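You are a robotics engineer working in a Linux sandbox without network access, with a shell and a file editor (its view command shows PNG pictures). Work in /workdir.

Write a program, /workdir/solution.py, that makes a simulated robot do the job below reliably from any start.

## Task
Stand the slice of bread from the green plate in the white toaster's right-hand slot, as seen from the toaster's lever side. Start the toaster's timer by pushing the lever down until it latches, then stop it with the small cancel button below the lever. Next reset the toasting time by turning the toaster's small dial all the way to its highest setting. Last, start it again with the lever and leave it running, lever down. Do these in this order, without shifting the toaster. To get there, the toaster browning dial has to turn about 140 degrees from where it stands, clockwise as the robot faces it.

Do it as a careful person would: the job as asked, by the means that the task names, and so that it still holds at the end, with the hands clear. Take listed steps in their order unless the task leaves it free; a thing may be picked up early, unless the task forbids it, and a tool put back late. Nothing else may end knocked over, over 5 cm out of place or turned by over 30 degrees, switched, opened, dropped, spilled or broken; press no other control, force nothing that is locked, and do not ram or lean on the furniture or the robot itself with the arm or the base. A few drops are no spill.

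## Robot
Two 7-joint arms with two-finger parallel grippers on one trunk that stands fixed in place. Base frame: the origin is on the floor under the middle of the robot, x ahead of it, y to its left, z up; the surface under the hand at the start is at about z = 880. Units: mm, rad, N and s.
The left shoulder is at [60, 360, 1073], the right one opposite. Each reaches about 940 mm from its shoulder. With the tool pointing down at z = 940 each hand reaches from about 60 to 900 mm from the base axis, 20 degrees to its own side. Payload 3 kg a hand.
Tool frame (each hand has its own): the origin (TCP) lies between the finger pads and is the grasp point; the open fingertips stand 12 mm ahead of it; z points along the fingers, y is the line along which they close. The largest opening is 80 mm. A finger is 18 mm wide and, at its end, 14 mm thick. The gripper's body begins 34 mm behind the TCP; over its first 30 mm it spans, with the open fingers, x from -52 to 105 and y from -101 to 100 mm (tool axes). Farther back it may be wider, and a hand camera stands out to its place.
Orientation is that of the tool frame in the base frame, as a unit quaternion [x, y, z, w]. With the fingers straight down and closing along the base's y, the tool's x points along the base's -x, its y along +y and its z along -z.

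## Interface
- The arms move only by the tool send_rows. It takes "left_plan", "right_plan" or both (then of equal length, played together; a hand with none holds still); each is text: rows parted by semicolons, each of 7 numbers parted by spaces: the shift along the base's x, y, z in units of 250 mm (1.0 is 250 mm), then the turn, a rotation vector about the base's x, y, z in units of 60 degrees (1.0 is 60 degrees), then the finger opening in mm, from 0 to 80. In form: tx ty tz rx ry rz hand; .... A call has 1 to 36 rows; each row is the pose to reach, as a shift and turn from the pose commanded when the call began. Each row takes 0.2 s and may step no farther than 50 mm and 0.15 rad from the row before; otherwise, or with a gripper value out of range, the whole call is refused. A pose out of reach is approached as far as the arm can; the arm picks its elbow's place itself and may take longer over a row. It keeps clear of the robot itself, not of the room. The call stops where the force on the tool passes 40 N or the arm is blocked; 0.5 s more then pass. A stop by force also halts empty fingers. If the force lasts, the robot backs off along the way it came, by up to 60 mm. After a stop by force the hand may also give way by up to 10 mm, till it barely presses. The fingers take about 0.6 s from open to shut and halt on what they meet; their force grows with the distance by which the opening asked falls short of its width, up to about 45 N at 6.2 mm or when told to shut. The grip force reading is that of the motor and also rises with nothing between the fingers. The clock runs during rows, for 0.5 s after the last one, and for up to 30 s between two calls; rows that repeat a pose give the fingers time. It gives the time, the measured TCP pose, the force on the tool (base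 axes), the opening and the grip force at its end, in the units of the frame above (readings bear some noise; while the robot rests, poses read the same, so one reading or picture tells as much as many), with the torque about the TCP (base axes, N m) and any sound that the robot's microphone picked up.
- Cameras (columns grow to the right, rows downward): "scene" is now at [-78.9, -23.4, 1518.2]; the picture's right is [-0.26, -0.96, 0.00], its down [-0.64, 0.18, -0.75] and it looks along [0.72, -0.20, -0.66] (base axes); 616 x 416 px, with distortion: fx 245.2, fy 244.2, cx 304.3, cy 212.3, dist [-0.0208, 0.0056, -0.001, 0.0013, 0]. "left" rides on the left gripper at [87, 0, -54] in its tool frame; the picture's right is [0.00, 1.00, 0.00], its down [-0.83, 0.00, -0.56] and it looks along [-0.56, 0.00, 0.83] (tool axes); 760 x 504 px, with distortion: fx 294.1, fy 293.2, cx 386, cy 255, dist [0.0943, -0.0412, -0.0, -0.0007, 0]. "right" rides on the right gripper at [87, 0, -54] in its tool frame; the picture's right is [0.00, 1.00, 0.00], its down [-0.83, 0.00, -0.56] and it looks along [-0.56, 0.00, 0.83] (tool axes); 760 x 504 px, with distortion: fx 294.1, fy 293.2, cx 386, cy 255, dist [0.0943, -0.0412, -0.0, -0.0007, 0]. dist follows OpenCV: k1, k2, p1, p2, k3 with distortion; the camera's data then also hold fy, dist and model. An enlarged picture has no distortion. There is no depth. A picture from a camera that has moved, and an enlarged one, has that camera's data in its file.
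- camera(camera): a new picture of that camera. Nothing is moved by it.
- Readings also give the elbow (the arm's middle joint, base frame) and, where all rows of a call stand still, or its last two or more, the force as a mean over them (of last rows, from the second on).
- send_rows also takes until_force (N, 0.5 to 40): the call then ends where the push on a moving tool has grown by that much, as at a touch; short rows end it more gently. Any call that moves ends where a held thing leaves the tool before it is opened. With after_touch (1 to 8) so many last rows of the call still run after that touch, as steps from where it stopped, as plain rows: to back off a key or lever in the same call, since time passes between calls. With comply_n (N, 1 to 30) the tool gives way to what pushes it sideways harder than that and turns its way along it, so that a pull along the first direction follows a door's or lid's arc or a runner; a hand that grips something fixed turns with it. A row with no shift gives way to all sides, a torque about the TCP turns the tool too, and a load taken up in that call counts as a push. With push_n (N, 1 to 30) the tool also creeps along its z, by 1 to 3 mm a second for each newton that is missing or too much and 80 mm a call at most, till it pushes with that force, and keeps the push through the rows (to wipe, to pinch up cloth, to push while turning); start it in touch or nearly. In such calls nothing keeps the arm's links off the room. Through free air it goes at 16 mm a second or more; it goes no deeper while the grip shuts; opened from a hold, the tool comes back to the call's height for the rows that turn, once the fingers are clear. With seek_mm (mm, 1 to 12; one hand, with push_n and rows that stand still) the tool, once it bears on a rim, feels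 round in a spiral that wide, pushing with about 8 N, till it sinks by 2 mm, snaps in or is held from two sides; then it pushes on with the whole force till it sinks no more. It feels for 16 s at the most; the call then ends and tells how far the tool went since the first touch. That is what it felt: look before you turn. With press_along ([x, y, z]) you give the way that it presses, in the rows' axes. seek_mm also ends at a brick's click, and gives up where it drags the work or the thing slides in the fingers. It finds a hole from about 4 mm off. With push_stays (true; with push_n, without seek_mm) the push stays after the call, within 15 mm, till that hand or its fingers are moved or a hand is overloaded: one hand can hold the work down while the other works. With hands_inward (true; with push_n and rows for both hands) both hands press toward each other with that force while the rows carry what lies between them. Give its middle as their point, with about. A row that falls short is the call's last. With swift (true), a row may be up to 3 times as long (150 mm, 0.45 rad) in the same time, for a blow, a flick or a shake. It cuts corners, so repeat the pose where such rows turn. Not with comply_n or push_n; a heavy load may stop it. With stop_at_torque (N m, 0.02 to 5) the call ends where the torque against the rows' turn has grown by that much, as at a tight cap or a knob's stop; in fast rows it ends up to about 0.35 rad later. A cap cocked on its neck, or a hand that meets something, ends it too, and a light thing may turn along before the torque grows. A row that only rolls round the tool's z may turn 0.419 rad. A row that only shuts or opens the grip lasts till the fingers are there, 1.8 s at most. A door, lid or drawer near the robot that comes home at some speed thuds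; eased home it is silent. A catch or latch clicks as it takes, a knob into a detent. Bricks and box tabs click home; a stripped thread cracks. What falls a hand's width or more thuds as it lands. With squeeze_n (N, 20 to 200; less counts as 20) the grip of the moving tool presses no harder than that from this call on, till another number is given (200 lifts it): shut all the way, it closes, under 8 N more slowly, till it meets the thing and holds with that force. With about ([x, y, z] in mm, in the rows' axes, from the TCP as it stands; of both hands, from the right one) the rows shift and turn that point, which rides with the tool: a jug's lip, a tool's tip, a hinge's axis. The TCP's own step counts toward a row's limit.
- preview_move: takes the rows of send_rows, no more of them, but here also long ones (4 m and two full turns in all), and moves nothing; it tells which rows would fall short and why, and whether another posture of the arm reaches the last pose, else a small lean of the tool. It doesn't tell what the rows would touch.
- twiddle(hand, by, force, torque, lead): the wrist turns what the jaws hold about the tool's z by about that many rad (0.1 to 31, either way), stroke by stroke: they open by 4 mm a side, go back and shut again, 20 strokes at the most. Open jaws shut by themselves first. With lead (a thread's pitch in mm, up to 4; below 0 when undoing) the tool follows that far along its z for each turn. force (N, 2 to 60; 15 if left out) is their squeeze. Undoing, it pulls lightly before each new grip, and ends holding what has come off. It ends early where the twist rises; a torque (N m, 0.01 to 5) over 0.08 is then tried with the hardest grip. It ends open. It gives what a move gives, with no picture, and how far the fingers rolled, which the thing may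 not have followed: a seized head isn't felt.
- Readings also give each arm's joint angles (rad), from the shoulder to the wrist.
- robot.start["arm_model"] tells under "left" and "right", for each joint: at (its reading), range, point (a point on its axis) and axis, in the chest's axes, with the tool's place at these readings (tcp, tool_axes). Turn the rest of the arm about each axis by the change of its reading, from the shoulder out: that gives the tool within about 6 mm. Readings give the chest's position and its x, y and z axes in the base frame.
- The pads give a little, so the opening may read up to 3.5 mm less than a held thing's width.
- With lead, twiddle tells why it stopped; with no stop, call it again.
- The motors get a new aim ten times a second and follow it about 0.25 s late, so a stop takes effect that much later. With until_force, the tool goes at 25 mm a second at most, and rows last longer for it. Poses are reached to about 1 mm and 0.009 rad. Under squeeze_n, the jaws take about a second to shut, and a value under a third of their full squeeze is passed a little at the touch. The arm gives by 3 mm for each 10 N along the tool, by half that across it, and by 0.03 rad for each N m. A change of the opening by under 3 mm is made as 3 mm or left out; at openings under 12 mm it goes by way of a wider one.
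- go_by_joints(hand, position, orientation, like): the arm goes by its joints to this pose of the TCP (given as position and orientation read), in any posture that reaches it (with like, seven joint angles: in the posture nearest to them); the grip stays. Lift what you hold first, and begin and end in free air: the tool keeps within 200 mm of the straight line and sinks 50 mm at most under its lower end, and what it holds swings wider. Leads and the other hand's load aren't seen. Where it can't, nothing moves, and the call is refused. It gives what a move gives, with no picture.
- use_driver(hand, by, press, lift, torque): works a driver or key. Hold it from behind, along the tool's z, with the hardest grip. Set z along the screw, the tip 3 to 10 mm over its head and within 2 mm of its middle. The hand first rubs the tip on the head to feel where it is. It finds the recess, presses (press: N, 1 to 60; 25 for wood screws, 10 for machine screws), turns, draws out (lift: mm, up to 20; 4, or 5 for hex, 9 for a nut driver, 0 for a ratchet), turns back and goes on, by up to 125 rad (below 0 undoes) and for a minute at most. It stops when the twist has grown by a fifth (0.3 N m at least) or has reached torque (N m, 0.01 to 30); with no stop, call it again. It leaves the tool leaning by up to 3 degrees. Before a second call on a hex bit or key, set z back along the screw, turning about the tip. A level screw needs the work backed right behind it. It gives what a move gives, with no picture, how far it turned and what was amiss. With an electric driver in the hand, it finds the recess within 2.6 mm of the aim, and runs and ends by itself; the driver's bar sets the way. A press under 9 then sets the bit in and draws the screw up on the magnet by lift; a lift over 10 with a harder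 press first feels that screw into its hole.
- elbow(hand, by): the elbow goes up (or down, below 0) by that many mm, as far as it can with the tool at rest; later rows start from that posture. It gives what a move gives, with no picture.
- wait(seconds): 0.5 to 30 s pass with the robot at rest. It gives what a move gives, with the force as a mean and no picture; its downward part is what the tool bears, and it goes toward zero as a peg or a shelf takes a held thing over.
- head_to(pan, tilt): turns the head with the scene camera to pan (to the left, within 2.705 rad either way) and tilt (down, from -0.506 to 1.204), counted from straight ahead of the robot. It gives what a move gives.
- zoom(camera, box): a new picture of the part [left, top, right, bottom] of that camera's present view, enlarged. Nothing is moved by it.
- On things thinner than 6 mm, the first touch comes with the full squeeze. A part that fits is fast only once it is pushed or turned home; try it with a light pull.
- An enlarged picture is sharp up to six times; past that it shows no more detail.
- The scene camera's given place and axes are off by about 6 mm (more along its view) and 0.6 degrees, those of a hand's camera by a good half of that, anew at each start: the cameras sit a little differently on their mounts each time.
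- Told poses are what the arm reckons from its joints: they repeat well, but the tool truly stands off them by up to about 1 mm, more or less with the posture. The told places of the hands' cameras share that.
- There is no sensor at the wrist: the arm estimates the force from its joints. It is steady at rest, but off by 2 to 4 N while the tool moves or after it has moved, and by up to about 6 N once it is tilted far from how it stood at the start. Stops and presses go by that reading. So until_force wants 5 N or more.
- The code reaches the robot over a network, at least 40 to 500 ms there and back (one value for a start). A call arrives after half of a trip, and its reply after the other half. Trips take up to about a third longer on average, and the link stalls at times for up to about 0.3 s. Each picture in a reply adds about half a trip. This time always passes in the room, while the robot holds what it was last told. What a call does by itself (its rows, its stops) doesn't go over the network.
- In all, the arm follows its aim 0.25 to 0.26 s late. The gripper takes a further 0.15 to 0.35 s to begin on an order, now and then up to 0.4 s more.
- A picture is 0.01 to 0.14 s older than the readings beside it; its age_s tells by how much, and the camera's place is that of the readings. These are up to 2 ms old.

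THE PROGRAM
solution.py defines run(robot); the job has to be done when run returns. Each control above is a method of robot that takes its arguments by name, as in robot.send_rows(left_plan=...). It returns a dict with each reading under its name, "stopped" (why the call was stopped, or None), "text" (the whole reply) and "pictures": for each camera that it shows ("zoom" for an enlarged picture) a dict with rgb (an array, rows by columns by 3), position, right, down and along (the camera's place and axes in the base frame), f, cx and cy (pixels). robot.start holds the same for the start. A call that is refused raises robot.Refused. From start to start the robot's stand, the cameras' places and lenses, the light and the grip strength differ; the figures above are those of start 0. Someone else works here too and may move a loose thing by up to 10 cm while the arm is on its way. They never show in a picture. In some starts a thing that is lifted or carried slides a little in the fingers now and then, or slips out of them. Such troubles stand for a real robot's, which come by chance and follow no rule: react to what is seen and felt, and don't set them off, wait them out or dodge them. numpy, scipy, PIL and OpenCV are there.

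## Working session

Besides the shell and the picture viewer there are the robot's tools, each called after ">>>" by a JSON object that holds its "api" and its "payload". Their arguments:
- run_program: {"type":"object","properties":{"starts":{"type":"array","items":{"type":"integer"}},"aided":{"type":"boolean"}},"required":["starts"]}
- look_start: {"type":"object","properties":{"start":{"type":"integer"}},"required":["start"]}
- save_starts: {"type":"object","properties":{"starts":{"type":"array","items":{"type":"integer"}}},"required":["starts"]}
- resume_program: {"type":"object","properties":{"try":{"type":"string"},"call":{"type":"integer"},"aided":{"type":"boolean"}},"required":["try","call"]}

Start 0 reads:
time: 0.0
left_position: [467.5, 239.7, 1224.4]
left_orientation: [-0.001, 1.0, 0.0, 0.001]
left_wrist_force: [0.0, 0.0, 0.0]
left_wrist_torque: [0.0, 0.0, 0.0]
left_grip_width: 80.0
left_grasp_force: 0.1
left_joint angles: [0.131, -0.426, 0.126, 2.112, 0.052, 1.452, 0.239]
left_elbow: [2.8, 357.0, 1395.0]
right_position: [570.7, -192.0, 1236.2]
right_orientation: [0.0, 1.0, 0.0, 0.0]
right_wrist_force: [0.0, 0.0, 0.0]
right_wrist_torque: [0.0, 0.0, 0.0]
right_grip_width: 80.0
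right_grasp_force: 0.1
right_joint angles: [0.218, -0.072, 0.096, 1.73, 0.007, 1.484, 0.312]
right_elbow: [115.9, -340.0, 1394.0]
chest position: [0.1, -0.1, 1072.9]
chest axes: [[1.0, 0.0004, 0.0], [-0.0004, 1.0, 0.0], [0.0, 0.0, 1.0]]
head pan, tilt: [-0.267, 0.724]
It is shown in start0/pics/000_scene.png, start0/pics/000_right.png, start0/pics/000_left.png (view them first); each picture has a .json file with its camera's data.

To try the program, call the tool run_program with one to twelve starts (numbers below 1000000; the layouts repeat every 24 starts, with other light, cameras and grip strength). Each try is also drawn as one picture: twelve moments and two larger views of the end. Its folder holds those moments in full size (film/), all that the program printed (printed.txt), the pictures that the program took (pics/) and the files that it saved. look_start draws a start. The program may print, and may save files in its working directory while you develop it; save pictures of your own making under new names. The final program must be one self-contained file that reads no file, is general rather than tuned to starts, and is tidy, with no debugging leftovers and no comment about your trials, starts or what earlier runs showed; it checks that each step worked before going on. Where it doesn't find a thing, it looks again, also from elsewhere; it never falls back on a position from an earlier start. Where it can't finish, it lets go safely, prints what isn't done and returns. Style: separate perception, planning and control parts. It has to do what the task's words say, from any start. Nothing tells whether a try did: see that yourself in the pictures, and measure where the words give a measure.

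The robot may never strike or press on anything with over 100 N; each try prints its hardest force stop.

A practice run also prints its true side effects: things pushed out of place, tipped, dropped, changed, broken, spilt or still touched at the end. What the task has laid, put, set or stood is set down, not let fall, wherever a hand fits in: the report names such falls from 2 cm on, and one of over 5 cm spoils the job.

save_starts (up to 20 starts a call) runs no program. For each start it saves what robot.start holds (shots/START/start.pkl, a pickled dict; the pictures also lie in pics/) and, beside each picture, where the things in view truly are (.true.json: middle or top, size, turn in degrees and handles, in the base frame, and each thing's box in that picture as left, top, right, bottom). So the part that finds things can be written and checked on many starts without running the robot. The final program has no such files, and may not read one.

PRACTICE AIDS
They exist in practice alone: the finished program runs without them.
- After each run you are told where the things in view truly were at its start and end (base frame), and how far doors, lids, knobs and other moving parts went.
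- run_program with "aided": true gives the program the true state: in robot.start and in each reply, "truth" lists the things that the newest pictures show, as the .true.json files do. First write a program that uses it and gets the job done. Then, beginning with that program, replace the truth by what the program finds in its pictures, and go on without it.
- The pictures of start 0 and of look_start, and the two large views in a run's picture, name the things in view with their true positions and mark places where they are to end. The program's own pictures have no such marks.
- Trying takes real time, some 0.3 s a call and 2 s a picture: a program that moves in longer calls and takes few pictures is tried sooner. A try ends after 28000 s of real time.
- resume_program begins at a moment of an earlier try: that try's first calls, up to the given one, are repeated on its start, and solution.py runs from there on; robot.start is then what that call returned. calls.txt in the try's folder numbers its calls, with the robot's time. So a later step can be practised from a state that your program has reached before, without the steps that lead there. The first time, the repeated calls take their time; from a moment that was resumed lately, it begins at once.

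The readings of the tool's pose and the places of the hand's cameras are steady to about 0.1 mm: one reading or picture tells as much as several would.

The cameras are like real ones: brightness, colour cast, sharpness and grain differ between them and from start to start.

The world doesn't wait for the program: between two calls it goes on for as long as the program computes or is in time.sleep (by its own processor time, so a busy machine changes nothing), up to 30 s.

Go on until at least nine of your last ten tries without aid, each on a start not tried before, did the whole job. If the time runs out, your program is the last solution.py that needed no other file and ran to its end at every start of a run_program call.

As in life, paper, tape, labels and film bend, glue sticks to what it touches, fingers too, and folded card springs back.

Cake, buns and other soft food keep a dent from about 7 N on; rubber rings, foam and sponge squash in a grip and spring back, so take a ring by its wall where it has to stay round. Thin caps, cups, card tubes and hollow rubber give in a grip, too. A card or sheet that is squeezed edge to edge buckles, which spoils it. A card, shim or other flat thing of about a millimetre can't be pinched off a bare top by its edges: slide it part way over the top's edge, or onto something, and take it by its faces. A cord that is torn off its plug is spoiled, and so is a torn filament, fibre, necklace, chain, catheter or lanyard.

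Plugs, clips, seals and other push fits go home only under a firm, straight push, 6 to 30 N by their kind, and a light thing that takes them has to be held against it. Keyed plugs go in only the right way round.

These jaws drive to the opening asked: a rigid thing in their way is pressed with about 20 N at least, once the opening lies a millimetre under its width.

```bash
cd /workdir; ls -laR . | head -50; cat start0/pics/*.json; nproc; free -g; python3 -c "import cv2, numpy, scipy; print(cv2.__version__, numpy.__version__, scipy.__version__)"; pip list 2>/dev/null
```

```text
.:
total 16
drwxr-xr-x  4 agent agent 4096 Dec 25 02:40 .
drwxr-xr-x 22 root  root  4096 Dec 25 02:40 ..
drwxr-xr-x  2 agent agent 4096 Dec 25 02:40 pics
drwxr-xr-x  3 agent agent 4096 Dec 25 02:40 start0

./pics:
total 8
drwxr-xr-x 2 agent agent 4096 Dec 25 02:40 .
drwxr-xr-x 4 agent agent 4096 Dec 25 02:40 ..

./start0:
total 12
drwxr-xr-x 3 agent agent 4096 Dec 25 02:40 .
drwxr-xr-x 4 agent agent 4096 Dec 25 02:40 ..
drwxr-xr-x 2 agent agent 4096 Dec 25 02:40 pics

./start0/pics:
total 1584
drwxr-xr-x 2 agent agent   4096 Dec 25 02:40 .
drwxr-xr-x 3 agent agent   4096 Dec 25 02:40 ..
-rw-r--r-- 1 agent agent    271 Jan  1  1970 000_left.json
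-rw-r--r-- 1 agent agent 576309 Jan  1  1970 000_left.png
-rw-r--r-- 1 agent agent    272 Jan  1  1970 000_right.json
-rw-r--r-- 1 agent agent 606131 Jan  1  1970 000_right.png
-rw-r--r-- 1 agent agent    275 Jan  1  1970 000_scene.json
-rw-r--r-- 1 agent agent 413814 Jan  1  1970 000_scene.png
{"position": [380.9, 238.7, 1277.8], "right": [-0.0034, 1.0, -0.0008], "down": [0.8268, 0.0033, 0.5625], "along": [0.5625, 0.0012, -0.8268], "f": 294.1, "cx": 386.0, "cy": 255.0, "fy": 293.2, "dist": [0.0943, -0.0412, -0.0, -0.0007, 0], "model": "radial", "age_s": 0.029}{"position": [483.7, -193.2, 1290.4], "right": [-0.0028, 1.0, -0.0002], "down": [0.8272, 0.0023, 0.5619], "along": [0.5619, 0.0014, -0.8272], "f": 294.1, "cx": 386.0, "cy": 255.0, "fy": 293.2, "dist": [0.0943, -0.0412, -0.0, -0.0007, 0], "model": "radial", "age_s": 0.039}{"position": [-78.9, -23.4, 1518.2], "right": [-0.2641, -0.9645, 0.0], "down": [-0.6397, 0.1752, -0.7484], "along": [0.7218, -0.1977, -0.6632], "f": 245.2, "cx": 304.3, "cy": 212.3, "fy": 244.2, "dist": [-0.0208, 0.0056, -0.001, 0.0013, 0], "model": "radial", "age_s": 0.027}2
               total        used        free      shared  buff/cache   available
Mem:               3           0           3           0           0           3
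Swap:              0           0           0
4.12.0 2.3.5 1.16.1
```

View /workdir/start0/pics/000_scene.png

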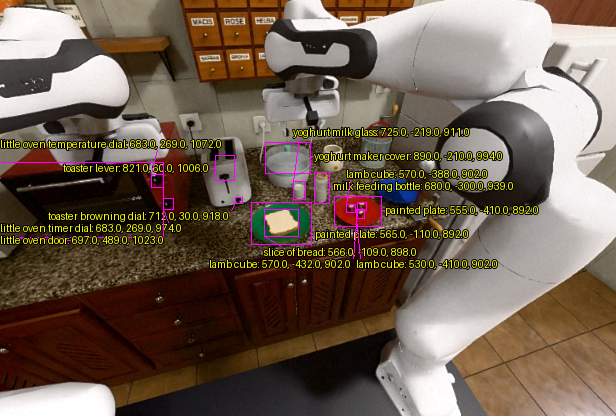

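View /workdir/start0/pics/000_right.png

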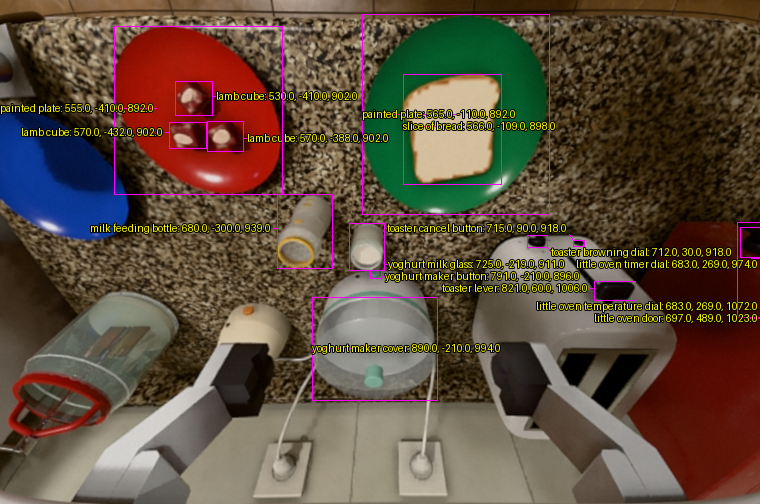

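View /workdir/start0/pics/000_left.png

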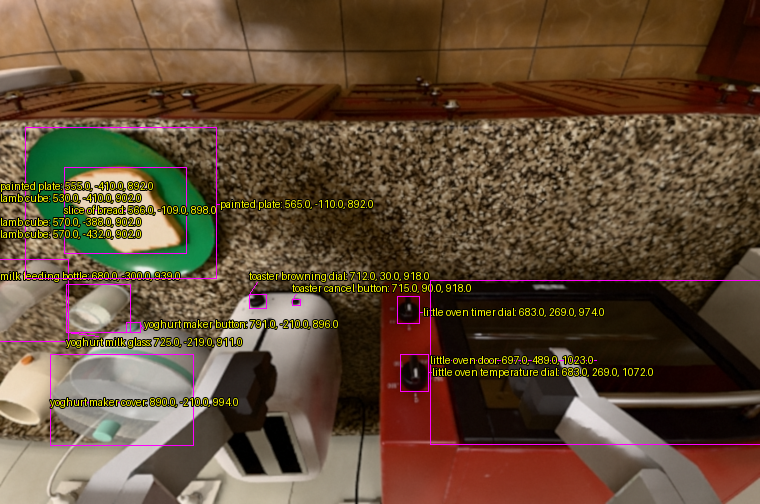

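>>> {"api": "save_starts", "payload": {"starts": [0,1,2,3,4,5,6,7,8,9,10,11,12,13,14,15,16,17,18,19]}}

```text
shots/0: start.pkl, pics/000_scene.true.json, pics/000_right.true.json, pics/000_left.true.json
shots/1: start.pkl, pics/000_scene.true.json, pics/000_right.true.json, pics/000_left.true.json
shots/2: start.pkl, pics/000_scene.true.json, pics/000_right.true.json, pics/000_left.true.json
shots/3: start.pkl, pics/000_scene.true.json, pics/000_right.true.json, pics/000_left.true.json
shots/4: start.pkl, pics/000_scene.true.json, pics/000_right.true.json, pics/000_left.true.json
shots/5: start.pkl, pics/000_scene.true.json, pics/000_right.true.json, pics/000_left.true.json
shots/6: start.pkl, pics/000_scene.true.json, pics/000_right.true.json, pics/000_left.true.json
shots/7: start.pkl, pics/000_scene.true.json, pics/000_right.true.json, pics/000_left.true.json
shots/8: start.pkl, pics/000_scene.true.json, pics/000_right.true.json, pics/000_left.true.json
shots/9: start.pkl, pics/000_scene.true.json, pics/000_right.true.json, pics/000_left.true.json
shots/10: start.pkl, pics/000_scene.true.json, pics/000_right.true.json, pics/000_left.true.json
shots/11: start.pkl, pics/000_scene.true.json, pics/000_right.true.json, pics/000_left.true.json
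shots/12: start.pkl, pics/000_scene.true.json, pics/000_right.true.json, pics/000_left.true.json
shots/13: start.pkl, pics/000_scene.true.json, pics/000_right.true.json, pics/000_left.true.json
shots/14: start.pkl, pics/000_scene.true.json, pics/000_right.true.json, pics/000_left.true.json
shots/15: start.pkl, pics/000_scene.true.json, pics/000_right.true.json, pics/000_left.true.json
shots/16: start.pkl, pics/000_scene.true.json, pics/000_right.true.json, pics/000_left.true.json
shots/17: start.pkl, pics/000_scene.true.json, pics/000_right.true.json, pics/000_left.true.json
shots/18: start.pkl, pics/000_scene.true.json, pics/000_right.true.json, pics/000_left.true.json
shots/19: start.pkl, pics/000_scene.true.json, pics/000_right.true.json, pics/000_left.true.json
```

>>> {"api": "save_starts", "payload": {"starts": [20,21,22,23,24,25,26,27,28,29,30,31,32,33,34,35,36,37,38,39]}}

```text
shots/20: start.pkl, pics/000_scene.true.json, pics/000_right.true.json, pics/000_left.true.json
shots/21: start.pkl, pics/000_scene.true.json, pics/000_right.true.json, pics/000_left.true.json
shots/22: start.pkl, pics/000_scene.true.json, pics/000_right.true.json, pics/000_left.true.json
shots/23: start.pkl, pics/000_scene.true.json, pics/000_right.true.json, pics/000_left.true.json
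shots/24: start.pkl, pics/000_scene.true.json, pics/000_right.true.json, pics/000_left.true.json
shots/25: start.pkl, pics/000_scene.true.json, pics/000_right.true.json, pics/000_left.true.json
shots/26: start.pkl, pics/000_scene.true.json, pics/000_right.true.json, pics/000_left.true.json
shots/27: start.pkl, pics/000_scene.true.json, pics/000_right.true.json, pics/000_left.true.json
shots/28: start.pkl, pics/000_scene.true.json, pics/000_right.true.json, pics/000_left.true.json
shots/29: start.pkl, pics/000_scene.true.json, pics/000_right.true.json, pics/000_left.true.json
shots/30: start.pkl, pics/000_scene.true.json, pics/000_right.true.json, pics/000_left.true.json
shots/31: start.pkl, pics/000_scene.true.json, pics/000_right.true.json, pics/000_left.true.json
shots/32: start.pkl, pics/000_scene.true.json, pics/000_right.true.json, pics/000_left.true.json
shots/33: start.pkl, pics/000_scene.true.json, pics/000_right.true.json, pics/000_left.true.json
shots/34: start.pkl, pics/000_scene.true.json, pics/000_right.true.json, pics/000_left.true.json
shots/35: start.pkl, pics/000_scene.true.json, pics/000_right.true.json, pics/000_left.true.json
shots/36: start.pkl, pics/000_scene.true.json, pics/000_right.true.json, pics/000_left.true.json
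shots/37: start.pkl, pics/000_scene.true.json, pics/000_right.true.json, pics/000_left.true.json
shots/38: start.pkl, pics/000_scene.true.json, pics/000_right.true.json, pics/000_left.true.json
shots/39: start.pkl, pics/000_scene.true.json, pics/000_right.true.json, pics/000_left.true.json
```

```bash
cd /workdir; ls shots/0 shots/0/pics; cat shots/0/pics/000_scene.true.json; echo; python3 -c "
import pickle
s=pickle.load(open('shots/0/start.pkl','rb'))
for k,v in s.items():
    if k=='pictures':
        for c,p in v.items(): print(c,{a:(b if a!='rgb' else b.shape) for a,b in p.items()})
    else: print(k,':',v)
"
```

```text
shots/0:
pics
start.pkl

shots/0/pics:
000_left.json
000_left.png
000_left.true.json
000_right.json
000_right.png
000_right.true.json
000_scene.json
000_scene.png
000_scene.true.json
{"time_s": 0.0, "things": [{"name": "slice of bread", "centre": [566.0, -109.0, 898.0], "corners": [[512.0, -68.0, 901.0], [526.0, -165.0, 898.0], [626.0, -143.0, 902.0], [608.0, -55.0, 894.0]], "top_z": 904.0, "box": [264, 209, 298, 236]}, {"name": "toaster lever", "centre": [821.0, 60.0, 1006.0], "handles": [[702.0, 60.0, 1043.0]], "moves": "slides", "axis": [0.0, 0.0, -1.0], "now": -0.0, "shut_open": [0.0, 76.0], "box": [215, 155, 234, 180]}, {"name": "toaster cancel button", "centre": [715.0, 90.0, 918.0], "handles": [[713.0, 90.0, 918.0]], "moves": "slides", "axis": [1.0, 0.0, 0.0], "now": -0.0, "shut_open": [0.0, 2.0]}, {"name": "toaster browning dial", "centre": [712.0, 30.0, 918.0], "handles": [[711.0, 30.0, 918.0]], "moves": "turns", "axis": [1.0, 0.0, 0.0], "pivot": [717.0, 30.0, 918.0], "now": 100.0, "shut_open": [0.0, 250.0], "box": [235, 197, 242, 203]}, {"name": "little oven temperature dial", "centre": [683.0, 269.0, 1072.0], "handles": [[684.0, 269.0,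 1072.0]], "moves": "turns", "axis": [1.0, 0.0, 0.0], "pivot": [693.0, 269.0, 1072.0], "now": -0.0, "shut_open": [0.0, 270.0], "box": [151, 174, 163, 187]}, {"name": "little oven timer dial", "centre": [683.0, 269.0, 974.0], "handles": [[684.0, 269.0, 974.0]], "moves": "turns", "axis": [1.0, 0.0, 0.0], "pivot": [693.0, 269.0, 974.0], "now": 0.0, "shut_open": [0.0, 270.0], "box": [163, 198, 173, 209]}, {"name": "milk feeding bottle", "centre": [680.0, -300.0, 939.0], "size": [53.0, 52.0, 118.0], "yaw": -90.0, "tilt": 0, "foot_top_z": [880.0, 998.0], "box": [314, 172, 329, 203]}, {"name": "painted plate", "centre": [565.0, -110.0, 892.0], "size": [220.0, 220.0, 25.0], "yaw": 90.0, "tilt": 0, "foot_top_z": [880.0, 905.0], "box": [251, 202, 311, 244]}, {"name": "yoghurt milk glass", "centre": [725.0, -219.0, 911.0], "size": [50.0, 51.0, 62.0], "yaw": 90.0, "tilt": 0, "foot_top_z": [880.0, 942.0], "box": [293, 181, 305, 199]}, {"name": "lamb cube", "centre": [570.0, -388.0, 902.0], "size": [28.0, 24.0, 22.0], "yaw": 110.0, "tilt": 0, "foot_top_z": [891.0, 913.0], "box": [346, 204, 355, 212]}, {"name": "little oven door", "centre": [697.0, 489.0, 1023.0], "handles": [[653.0, 493.0, 1118.0]], "moves": "turns", "axis": [0.0, -1.0, 0.0], "pivot": [697.0, 450.0, 902.0], "now": -0.0, "shut_open": [0.0, 88.0], "box": [-2, 162, 163, 237]}, {"name": "yoghurt maker cover", "centre": [890.0, -210.0, 994.0], "size": [200.0, 190.0, 77.0], "yaw": -90.0, "tilt": 0, "foot_top_z": [955.0, 1033.0], "box": [265, 142, 310, 173]}, {"name": "lamb cube", "centre": [530.0, -410.0, 902.0], "size": [28.0, 22.0, 22.0], "yaw": 130.0, "tilt": 0, "foot_top_z": [891.0, 913.0], "box": [356, 209, 364, 218]}, {"name": "yoghurt maker button", "centre": [791.0, -210.0, 896.0], "handles": [[787.0, -210.0, 896.0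]], "moves": "slides", "axis": [1.0, 0.0, 0.0], "now": -0.0, "shut_open": [0.0, 3.0]}, {"name": "painted plate", "centre": [555.0, -410.0, 892.0], "size": [180.0, 180.0, 25.0], "yaw": 90.0, "tilt": 0, "foot_top_z": [880.0, 905.0], "box": [334, 196, 381, 226]}, {"name": "lamb cube", "centre": [570.0, -432.0, 902.0], "size": [28.0, 26.0, 22.0], "yaw": 90.0, "tilt": 0, "foot_top_z": [891.0, 913.0], "box": [357, 202, 366, 210]}]}
stopped : None
text : time: 0.0
left_position: [467.5, 239.7, 1224.4]
left_orientation: [-0.001, 1.0, 0.0, 0.001]
left_wrist_force: [0.0, 0.0, 0.0]
left_wrist_torque: [0.0, 0.0, 0.0]
left_grip_width: 80.0
left_grasp_force: 0.1
left_joint angles: [0.131, -0.426, 0.126, 2.112, 0.052, 1.452, 0.239]
left_elbow: [2.8, 357.0, 1395.0]
right_position: [570.7, -192.0, 1236.2]
right_orientation: [0.0, 1.0, 0.0, 0.0]
right_wrist_force: [0.0, 0.0, 0.0]
right_wrist_torque: [0.0, 0.0, 0.0]
right_grip_width: 80.0
right_grasp_force: 0.1
right_joint angles: [0.218, -0.072, 0.096, 1.73, 0.007, 1.484, 0.312]
right_elbow: [115.9, -340.0, 1394.0]
chest position: [0.1, -0.1, 1072.9]
chest axes: [[1.0, 0.0004, 0.0], [-0.0004, 1.0, 0.0], [0.0, 0.0, 1.0]]
head pan, tilt: [-0.267, 0.724]
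time : 0.0
left_position : [467.5, 239.7, 1224.4]
left_orientation : [-0.001, 1.0, 0.0, 0.001]
left_wrist_force : [0.0, 0.0, 0.0]
left_wrist_torque : [0.0, 0.0, 0.0]
left_grip_width : 80.0
left_grasp_force : 0.1
left_joint angles : [0.131, -0.426, 0.126, 2.112, 0.052, 1.452, 0.239]
left_elbow : [2.8, 357.0, 1395.0]
right_position : [570.7, -192.0, 1236.2]
right_orientation : [0.0, 1.0, 0.0, 0.0]
right_wrist_force : [0.0, 0.0, 0.0]
right_wrist_torque : [0.0, 0.0, 0.0]
right_grip_width : 80.0
right_grasp_force : 0.1
right_joint angles : [0.218, -0.072, 0.096, 1.73, 0.007, 1.484, 0.312]
right_elbow : [115.9, -340.0, 1394.0]
chest position : [0.1, -0.1, 1072.9]
chest axes : [[1.0, 0.0004, 0.0], [-0.0004, 1.0, 0.0], [0.0, 0.0, 1.0]]
head pan, tilt : [-0.267, 0.724]
scene {'position': array([ -78.9,  -23.4, 1518.2]), 'right': array([-0.2641, -0.9645,  0.    ]), 'down': array([-0.6397,  0.1752, -0.7484]), 'along': array([ 0.7218, -0.1977, -0.6632]), 'f': 245.2, 'cx': 304.3, 'cy': 212.3, 'fy': 244.2, 'dist': array([-0.0208,  0.0056, -0.001 ,  0.0013,  0.    ]), 'model': 'radial', 'age_s': 0.027, 'rgb': (416, 616, 3)}
right {'position': array([ 483.7, -193.2, 1290.4]), 'right': array([-2.8e-03,  1.0e+00, -2.0e-04]), 'down': array([0.8272, 0.0023, 0.5619]), 'along': array([ 0.5619,  0.0014, -0.8272]), 'f': 294.1, 'cx': 386.0, 'cy': 255.0, 'fy': 293.2, 'dist': array([ 0.0943, -0.0412, -0.    , -0.0007,  0.    ]), 'model': 'radial', 'age_s': 0.039, 'rgb': (504, 760, 3)}
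left {'position': array([ 380.9,  238.7, 1277.8]), 'right': array([-3.4e-03,  1.0e+00, -8.0e-04]), 'down': array([0.8268, 0.0033, 0.5625]), 'along': array([ 0.5625,  0.0012, -0.8268]), 'f': 294.1, 'cx': 386.0, 'cy': 255.0, 'fy': 293.2, 'dist': array([ 0.0943, -0.0412, -0.    , -0.0007,  0.    ]), 'model': 'radial', 'age_s': 0.029, 'rgb': (504, 760, 3)}
arm_model : {'left': {'at': [0.13125, -0.42586, 0.12497, 2.1115, 0.05184, 1.45176, 0.23998], 'range': [[-2.86234, 2.86234], [-1.72788, 1.72788], [-2.86234, 2.86234], [0.10472, 3.03687], [-2.86234, 2.86234], [-0.57596, 3.12414], [-3.64774, 2.07694]], 'point': [[60.0, 360.0, 0.0], [60.0, 360.0, 0.0], [-69.4, 377.1, 287.8], [3.1, 357.1, 321.6], [382.0, 260.4, 358.4], [382.0, 260.4, 358.4], [467.6, 239.5, 251.5]], 'axis': [[0.0, 0.0, -1.0], [0.1309, 0.9914, 0.0], [0.4096, -0.0541, -0.9107], [0.2425, 0.9688, 0.0515], [-0.9648, 0.2352, 0.1173], [0.2369, 0.9715, 0.0], [-0.0013, 0.0003, 1.0]], 'slides': [False, False, False, False, False, False, False], 'tcp': [467.8, 239.4, 151.5], 'tool_axes': [[-1.0, -0.0008, -0.0013], [-0.0008, 1.0, -0.0003], [0.0013, -0.0003, -1.0]]}, 'right': {'at': [0.21764, -0.07191, 0.09529, 1.72875, 0.00698, 1.48388, 0.31154], 'range': [[-2.86234, 2.86234], [-1.72788, 1.72788], [-2.86234, 2.86234], [0.10472, 3.03687], [-2.86234, 2.86234], [-0.57596, 3.12414], [-3.64774, 2.07694]], 'point': [[60.0, -360.0, 0.0], [60.0, -360.0, 0.0], [37.8, -364.9, 315.2], [116.1, -339.6, 321.1], [486.8, -219.4, 370.1], [486.8, -219.4, 370.1], [570.6, -192.3, 263.2]], 'axis': [[0.0, 0.0, 1.0], [-0.216, 0.9764, 0.0], [-0.0701, -0.0155, 0.9974], [-0.3076, 0.9515, -0.0068], [0.9482, 0.3059, -0.0863], [-0.307, 0.9517, 0.0001], [0.0004, 0.0003, -1.0]], 'slides': [False, False, False, False, False, False, False], 'tcp': [570.6,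 -192.3, 163.2], 'tool_axes': [[-1.0, -0.0005, -0.0004], [-0.0005, 1.0, 0.0003], [0.0004, 0.0003, -1.0]]}}
```

```bash
cd /workdir; mkdir -p dev v; python3 -c "
from PIL import Image, ImageDraw
for b in range(2):
    W=Image.new('RGB',(616*3,416*4))
    for i in range(12):
        im=Image.open(f'shots/{b*12+i}/pics/000_scene.png').convert('RGB')
        ImageDraw.Draw(im).text((5,5),str(b*12+i),fill='yellow')
        W.paste(im,(616*(i%3),416*(i//3)))
    W.save(f'v/scenes{b}.png')
"
```

```text
(no output)
```

View /workdir/v/scenes0.png

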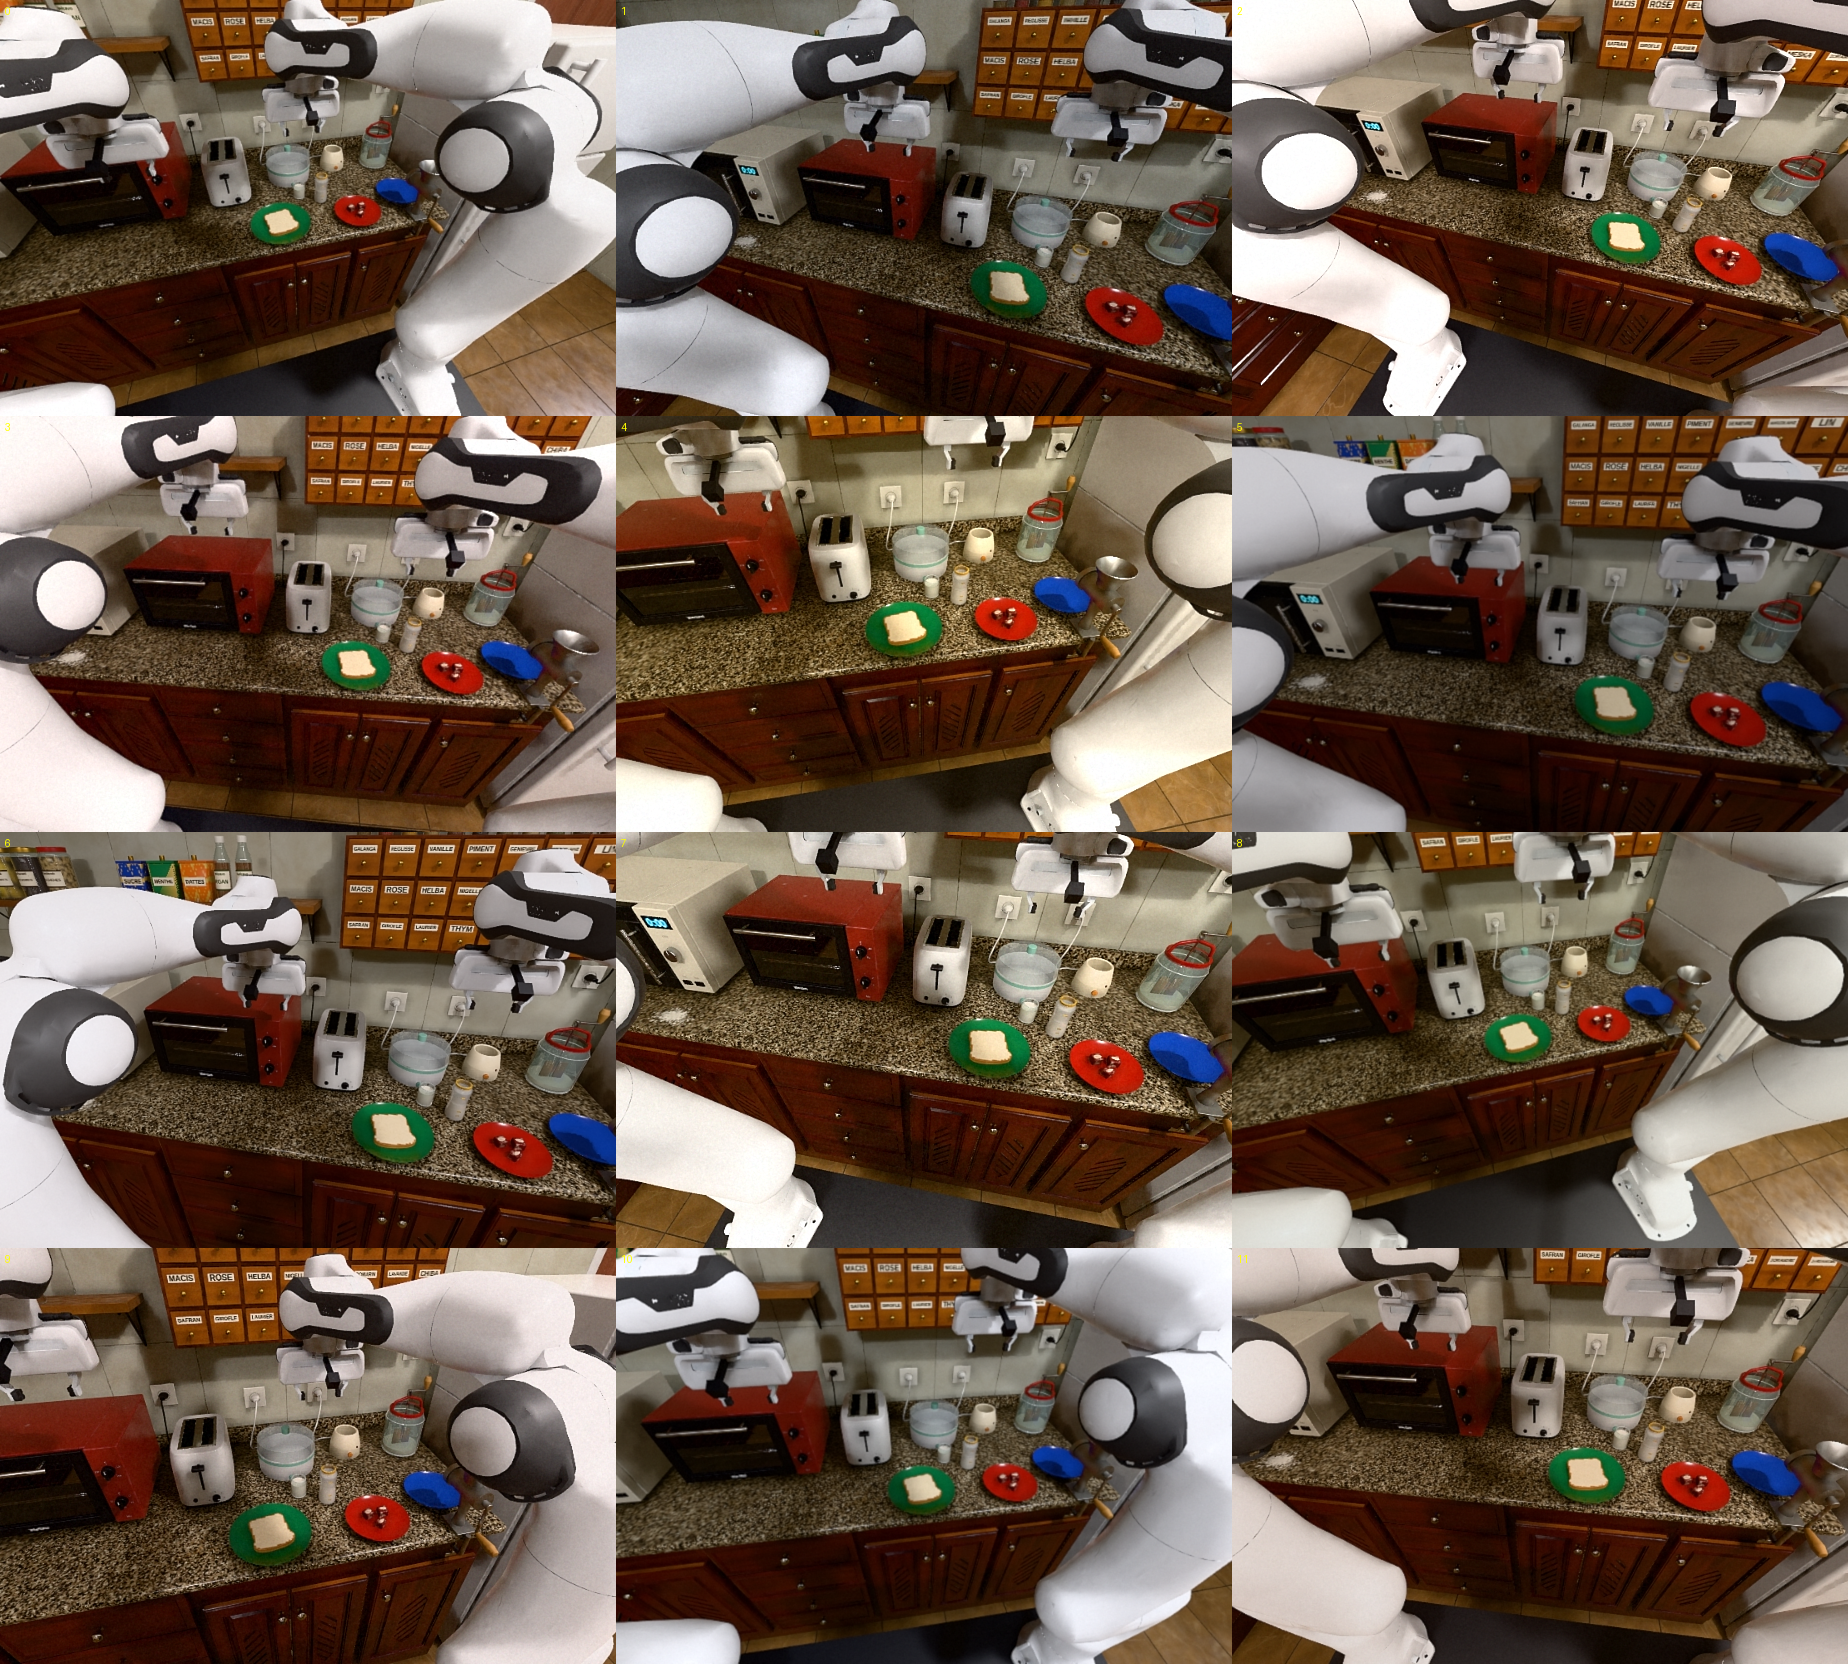

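View /workdir/v/scenes1.png

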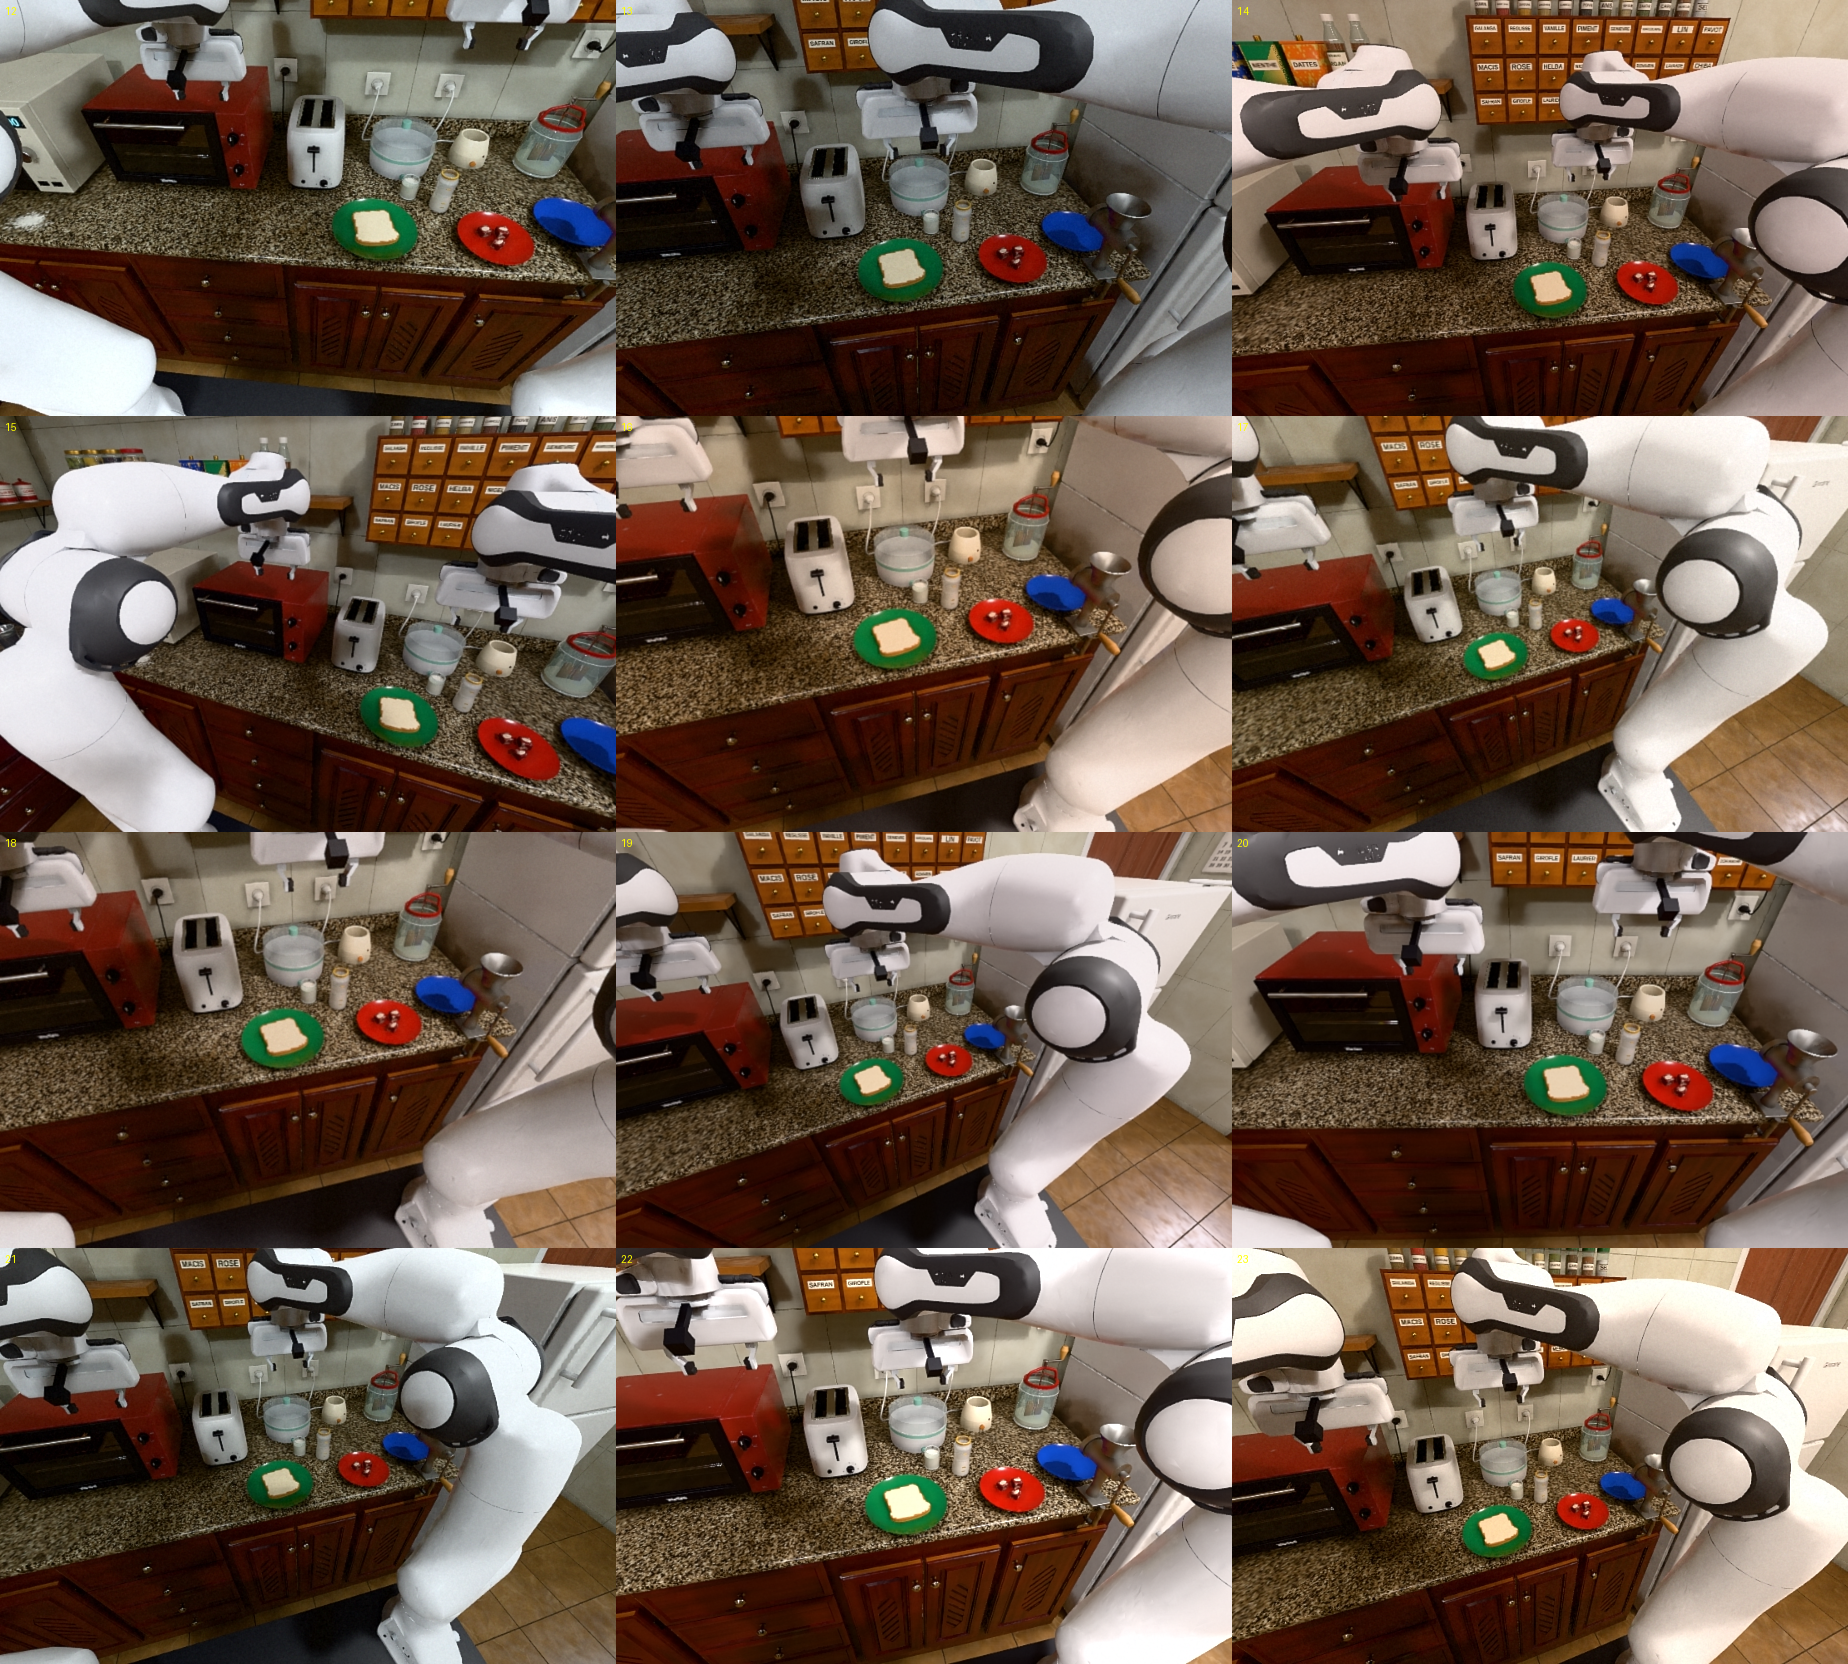

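```bash
cd /workdir; python3 -c "
import json,pickle,numpy as np
for i in range(40):
    T={}
    for c in ['scene','left','right']:
        for t in json.load(open(f'shots/{i}/pics/000_{c}.true.json'))['things']:
            T.setdefault(t['name'],[]).append(t)
    s=pickle.load(open(f'shots/{i}/start.pkl','rb'))
    b=T['slice of bread'][0]; l=T['toaster lever'][0]; d=T['toaster browning dial'][0]; c=T.get('toaster cancel button',[{}])[0]
    pl=min(T['painted plate'],key=lambda p:np.hypot(p['centre'][0]-b['centre'][0],p['centre'][1]-b['centre'][1]))
    print(i,'bread',b['centre'],b['top_z'],'plate',pl['centre'],pl['size'][0],'lev',l['handles'][0],l['shut_open'][1],'dial',d['handles'][0],d['axis'][:2],d['now'],'btn',c.get('handles'),'L',s['left_position'],'R',s['right_position'])
"
```

```text
0 bread [566.0, -109.0, 898.0] 904.0 plate [565.0, -110.0, 892.0] 220.0 lev [702.0, 60.0, 1043.0] 76.0 dial [711.0, 30.0, 918.0] [1.0, 0.0] 100.0 btn [[713.0, 90.0, 918.0]] L [467.5, 239.7, 1224.4] R [570.7, -192.0, 1236.2]Traceback (most recent call last):
  File "<string>", line 10, in <module>
    pl=min(T['painted plate'],key=lambda p:np.hypot(p['centre'][0]-b['centre'][0],p['centre'][1]-b['centre'][1]))
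           ~^^^^^^^^^^^^^^^^^
KeyError: 'painted plate'
```

```bash
cd /workdir; python3 -c "
import json,pickle,numpy as np
for i in range(26):
    T={}
    for c in ['scene','left','right']:
        for t in json.load(open(f'shots/{i}/pics/000_{c}.true.json'))['things']:
            T.setdefault(t['name'],[]).append(t)
    s=pickle.load(open(f'shots/{i}/start.pkl','rb'))
    if i==1: print(list(T))
    b=T['slice of bread'][0]; l=T['toaster lever'][0]; d=T['toaster browning dial'][0]; c=T.get('toaster cancel button',[{}])[0]
    pls=[p for k,v in T.items() if 'plate' in k for p in v]
    pl=min(pls,key=lambda p:np.hypot(p['centre'][0]-b['centre'][0],p['centre'][1]-b['centre'][1])) if pls else {'centre':None}
    f=lambda v:[int(x) for x in v] if v else None
    print(i,'br',f(b['centre']),'pl',f(pl['centre']),'lev',f(l['handles'][0]),'dial',f(d['handles'][0]),d['axis'][:2],d['now'],'L',f(s['left_position']),'R',f(s['right_position']), 'f',s['pictures']['scene']['f'],s['pictures']['left']['f'],s['pictures']['right']['f'])
"; cat shots/1/pics/000_right.true.json | head -c 1500
```

```text
0 br [566, -109, 898] pl [565, -110, 892] lev [702, 60, 1043] dial [711, 30, 918] [1.0, 0.0] 100.0 L [467, 239, 1224] R [570, -192, 1236] f 245.2 294.1 294.1
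['slice of bread', 'toaster lever', 'toaster cancel button', 'toaster browning dial', 'little oven temperature dial', 'little oven timer dial', 'thyme drawer', 'bay drawer', 'nigella drawer', 'fenugreek drawer', 'milk feeding bottle', 'clove drawer', 'yoghurt maker cover', 'little oven door', 'yoghurt milk glass', 'rosebud drawer']
1 br [516, -59, 898] pl None lev [652, 110, 1043] dial [661, 80, 918] [1.0, 0.0] 100.0 L [500, 287, 1298] R [585, -176, 1305] f 267.7 294.1 294.1
2 br [516, -110, 898] pl [515, -110, 892] lev [652, 60, 1043] dial [661, 30, 918] [1.0, 0.0] 100.0 L [508, 235, 1312] R [462, -147, 1300] f 247.1 294.1 294.1
3 br [566, -109, 898] pl [565, -110, 892] lev [702, 60, 1043] dial [711, 30, 918] [1.0, 0.0] 100.0 L [607, 304, 1301] R [530, -236, 1250] f 270.1 294.1 294.1
4 br [516, -60, 898] pl None lev [652, 110, 1043] dial [661, 80, 918] [1.0, 0.0] 100.0 L [589, 258, 1243] R [547, -225, 1316] f 295.8 294.1 294.1
5 br [516, -109, 898] pl [515, -110, 892] lev [652, 60, 1043] dial [661, 30, 918] [1.0, 0.0] 100.0 L [521, 248, 1256] R [536, -248, 1248] f 287.1 294.1 294.1
6 br [566, -110, 898] pl None lev [702, 60, 1043] dial [711, 30, 918] [1.0, 0.0] 100.0 L [615, 244, 1224] R [602, -273, 1269] f 310.5 294.1 294.1
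7 br [516, -59, 898] pl [515, -60, 892] lev [652, 110, 1043] dial [661, 80, 918] [1.0, 0.0] 100.0 L [501, 259, 1297] R [601, -137, 1244] f 310.3 294.1 294.1
8 br [516, -109, 898] pl [515, -110, 892] lev [652, 60, 1043] dial [661, 30, 918] [1.0, 0.0] 100.0 L [472, 207, 1252] R [507, -229, 1317] f 260.4 294.1 294.1
9 br [516, -60, 898] pl None lev [652, 110, 1043] dial [661, 80, 918] [1.0, 0.0] 100.0 L [538, 314, 1323] R [625, -216, 1234] f 314.1 294.1 294.1
10 br [516, -109, 898] pl None lev [652, 60, 1043] dial [661, 30, 918] [1.0, 0.0] 100.0 L [496, 280, 1257] R [602, -298, 1314] f 266.1 294.1 294.1
11 br [516, -60, 898] pl [515, -60, 892] lev [652, 110, 1043] dial [661, 80, 918] [1.0, 0.0] 100.0 L [591, 348, 1226] R [465, -135, 1315] f 292.8 294.1 294.1
12 br [516, -109, 898] pl None lev [652, 60, 1043] dial [661, 30, 918] [1.0, 0.0] 100.0 L [563, 293, 1224] R [584, -275, 1330] f 324.9 294.1 294.1
13 br [516, -60, 898] pl [515, -60, 892] lev [652, 110, 1043] dial [661, 80, 918] [1.0, 0.0] 100.0 L [544, 274, 1226] R [474, -103, 1252] f 326.5 294.1 294.1
14 br [516, -109, 898] pl [515, -110, 892] lev [652, 60, 1043] dial [661, 30, 918] [1.0, 0.0] 100.0 L [501, 194, 1242] R [582, -215, 1229] f 278.1 294.1 294.1
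15 br [516, -60, 898] pl [515, -60, 892] lev [652, 110, 1043] dial [661, 80, 918] [1.0, 0.0] 100.0 L [579, 342, 1263] R [498, -164, 1243] f 265.4 294.1 294.1
16 br [516, -110, 898] pl [515, -110, 892] lev [652, 60, 1043] dial [661, 30, 918] [1.0, 0.0] 100.0 L [504, 259, 1300] R [509, -144, 1308] f 321.2 294.1 294.1
17 br [516, -110, 898] pl [515, -110, 892] lev [652, 60, 1043] dial [661, 30, 918] [1.0, 0.0] 100.0 L [480, 267, 1318] R [520, -162, 1283] f 249.1 294.1 294.1
18 br [516, -110, 898] pl [515, -110, 892] lev [652, 60, 1043] dial [661, 30, 918] [1.0, 0.0] 100.0 L [566, 303, 1234] R [453, -172, 1313] f 321.2 294.1 294.1
19 br [516, -110, 898] pl [515, -110, 892] lev [652, 60, 1043] dial [661, 30, 918] [1.0, 0.0] 100.0 L [617, 285, 1267] R [530, -160, 1244] f 239.7 294.1 294.1
20 br [516, -110, 898] pl None lev [652, 60, 1043] dial [661, 30, 918] [1.0, 0.0] 100.0 L [492, 169, 1243] R [536, -232, 1302] f 320.1 294.1 294.1
21 br [516, -109, 898] pl [515, -110, 892] lev [652, 60, 1043] dial [661, 30, 918] [1.0, 0.0] 100.0 L [501, 269, 1255] R [620, -179, 1251] f 255.7 294.1 294.1
22 br [516, -110, 898] pl [515, -110, 892] lev [652, 60, 1043] dial [661, 30, 918] [1.0, 0.0] 100.0 L [478, 193, 1326] R [536, -157, 1236] f 318.8 294.1 294.1
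23 br [516, -109, 898] pl [515, -110, 892] lev [652, 60, 1043] dial [661, 30, 918] [1.0, 0.0] 100.0 L [452, 173, 1296] R [518, -150, 1322] f 259.2 294.1 294.1
24 br [566, -109, 898] pl [565, -110, 892] lev [702, 60, 1043] dial [711, 30, 918] [1.0, 0.0] 100.0 L [523, 297, 1318] R [449, -183, 1292] f 275.8 294.1 294.1
25 br [516, -60, 898] pl None lev [652, 110, 1043] dial [661, 80, 918] [1.0, 0.0] 100.0 L [485, 332, 1239] R [592, -234, 1268] f 332.8 294.1 294.1
{"time_s": 0.0, "things": [{"name": "slice of bread", "centre": [516.0, -59.0, 898.0], "corners": [[462.0, -18.0, 901.0], [476.0, -115.0, 898.0], [576.0, -93.0, 902.0], [558.0, -5.0, 894.0]], "top_z": 904.0, "box": [426, 6, 520, 123]}, {"name": "toaster lever", "centre": [771.0, 110.0, 1006.0], "handles": [[652.0, 110.0, 1043.0]], "moves": "slides", "axis": [0.0, 0.0, -1.0], "now": -0.0, "shut_open": [0.0, 76.0], "box": [606, 202, 646, 226]}, {"name": "toaster cancel button", "centre": [665.0, 140.0, 918.0], "handles": [[663.0, 140.0, 918.0]], "moves": "slides", "axis": [1.0, 0.0, 0.0], "now": -0.0, "shut_open": [0.0, 2.0], "box": [585, 182, 595, 187]}, {"name": "toaster browning dial", "centre": [661.0, 80.0, 918.0], "handles": [[661.0, 80.0, 918.0]], "moves": "turns", "axis": [1.0, 0.0, 0.0], "pivot": [667.0, 80.0, 918.0], "now": 100.0, "shut_open": [0.0, 250.0], "box": [541, 177, 559, 188]}, {"name": "little oven temperature dial", "centre": [632.0, 319.0, 1072.0], "handles": [[634.0, 319.0, 1072.0]], "moves": "turns", "axis": [1.0, 0.0, 0.0], "pivot": [643.0, 319.0, 1072.0], "now": -0.0, "shut_open": [0.0, 270.0], "box": [812, 192, 845, 226]}, {"name": "little oven timer dial", "centre": [632.0, 319.0, 974.0], "handles": [[634.0, 319.0, 974.0]], "moves": "turns", "axis": [1.0, 0.0, 0.0], "pivot": [643.0, 319.0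, 974.0], "now": 0.0, "shut_open": [0.0, 270.0], "box": [740, 160, 781, 187]}, {"name": "thyme drawer", "centre": [941.0, -214.0, 1332.0], "handles": [[879.0, -214.0
```

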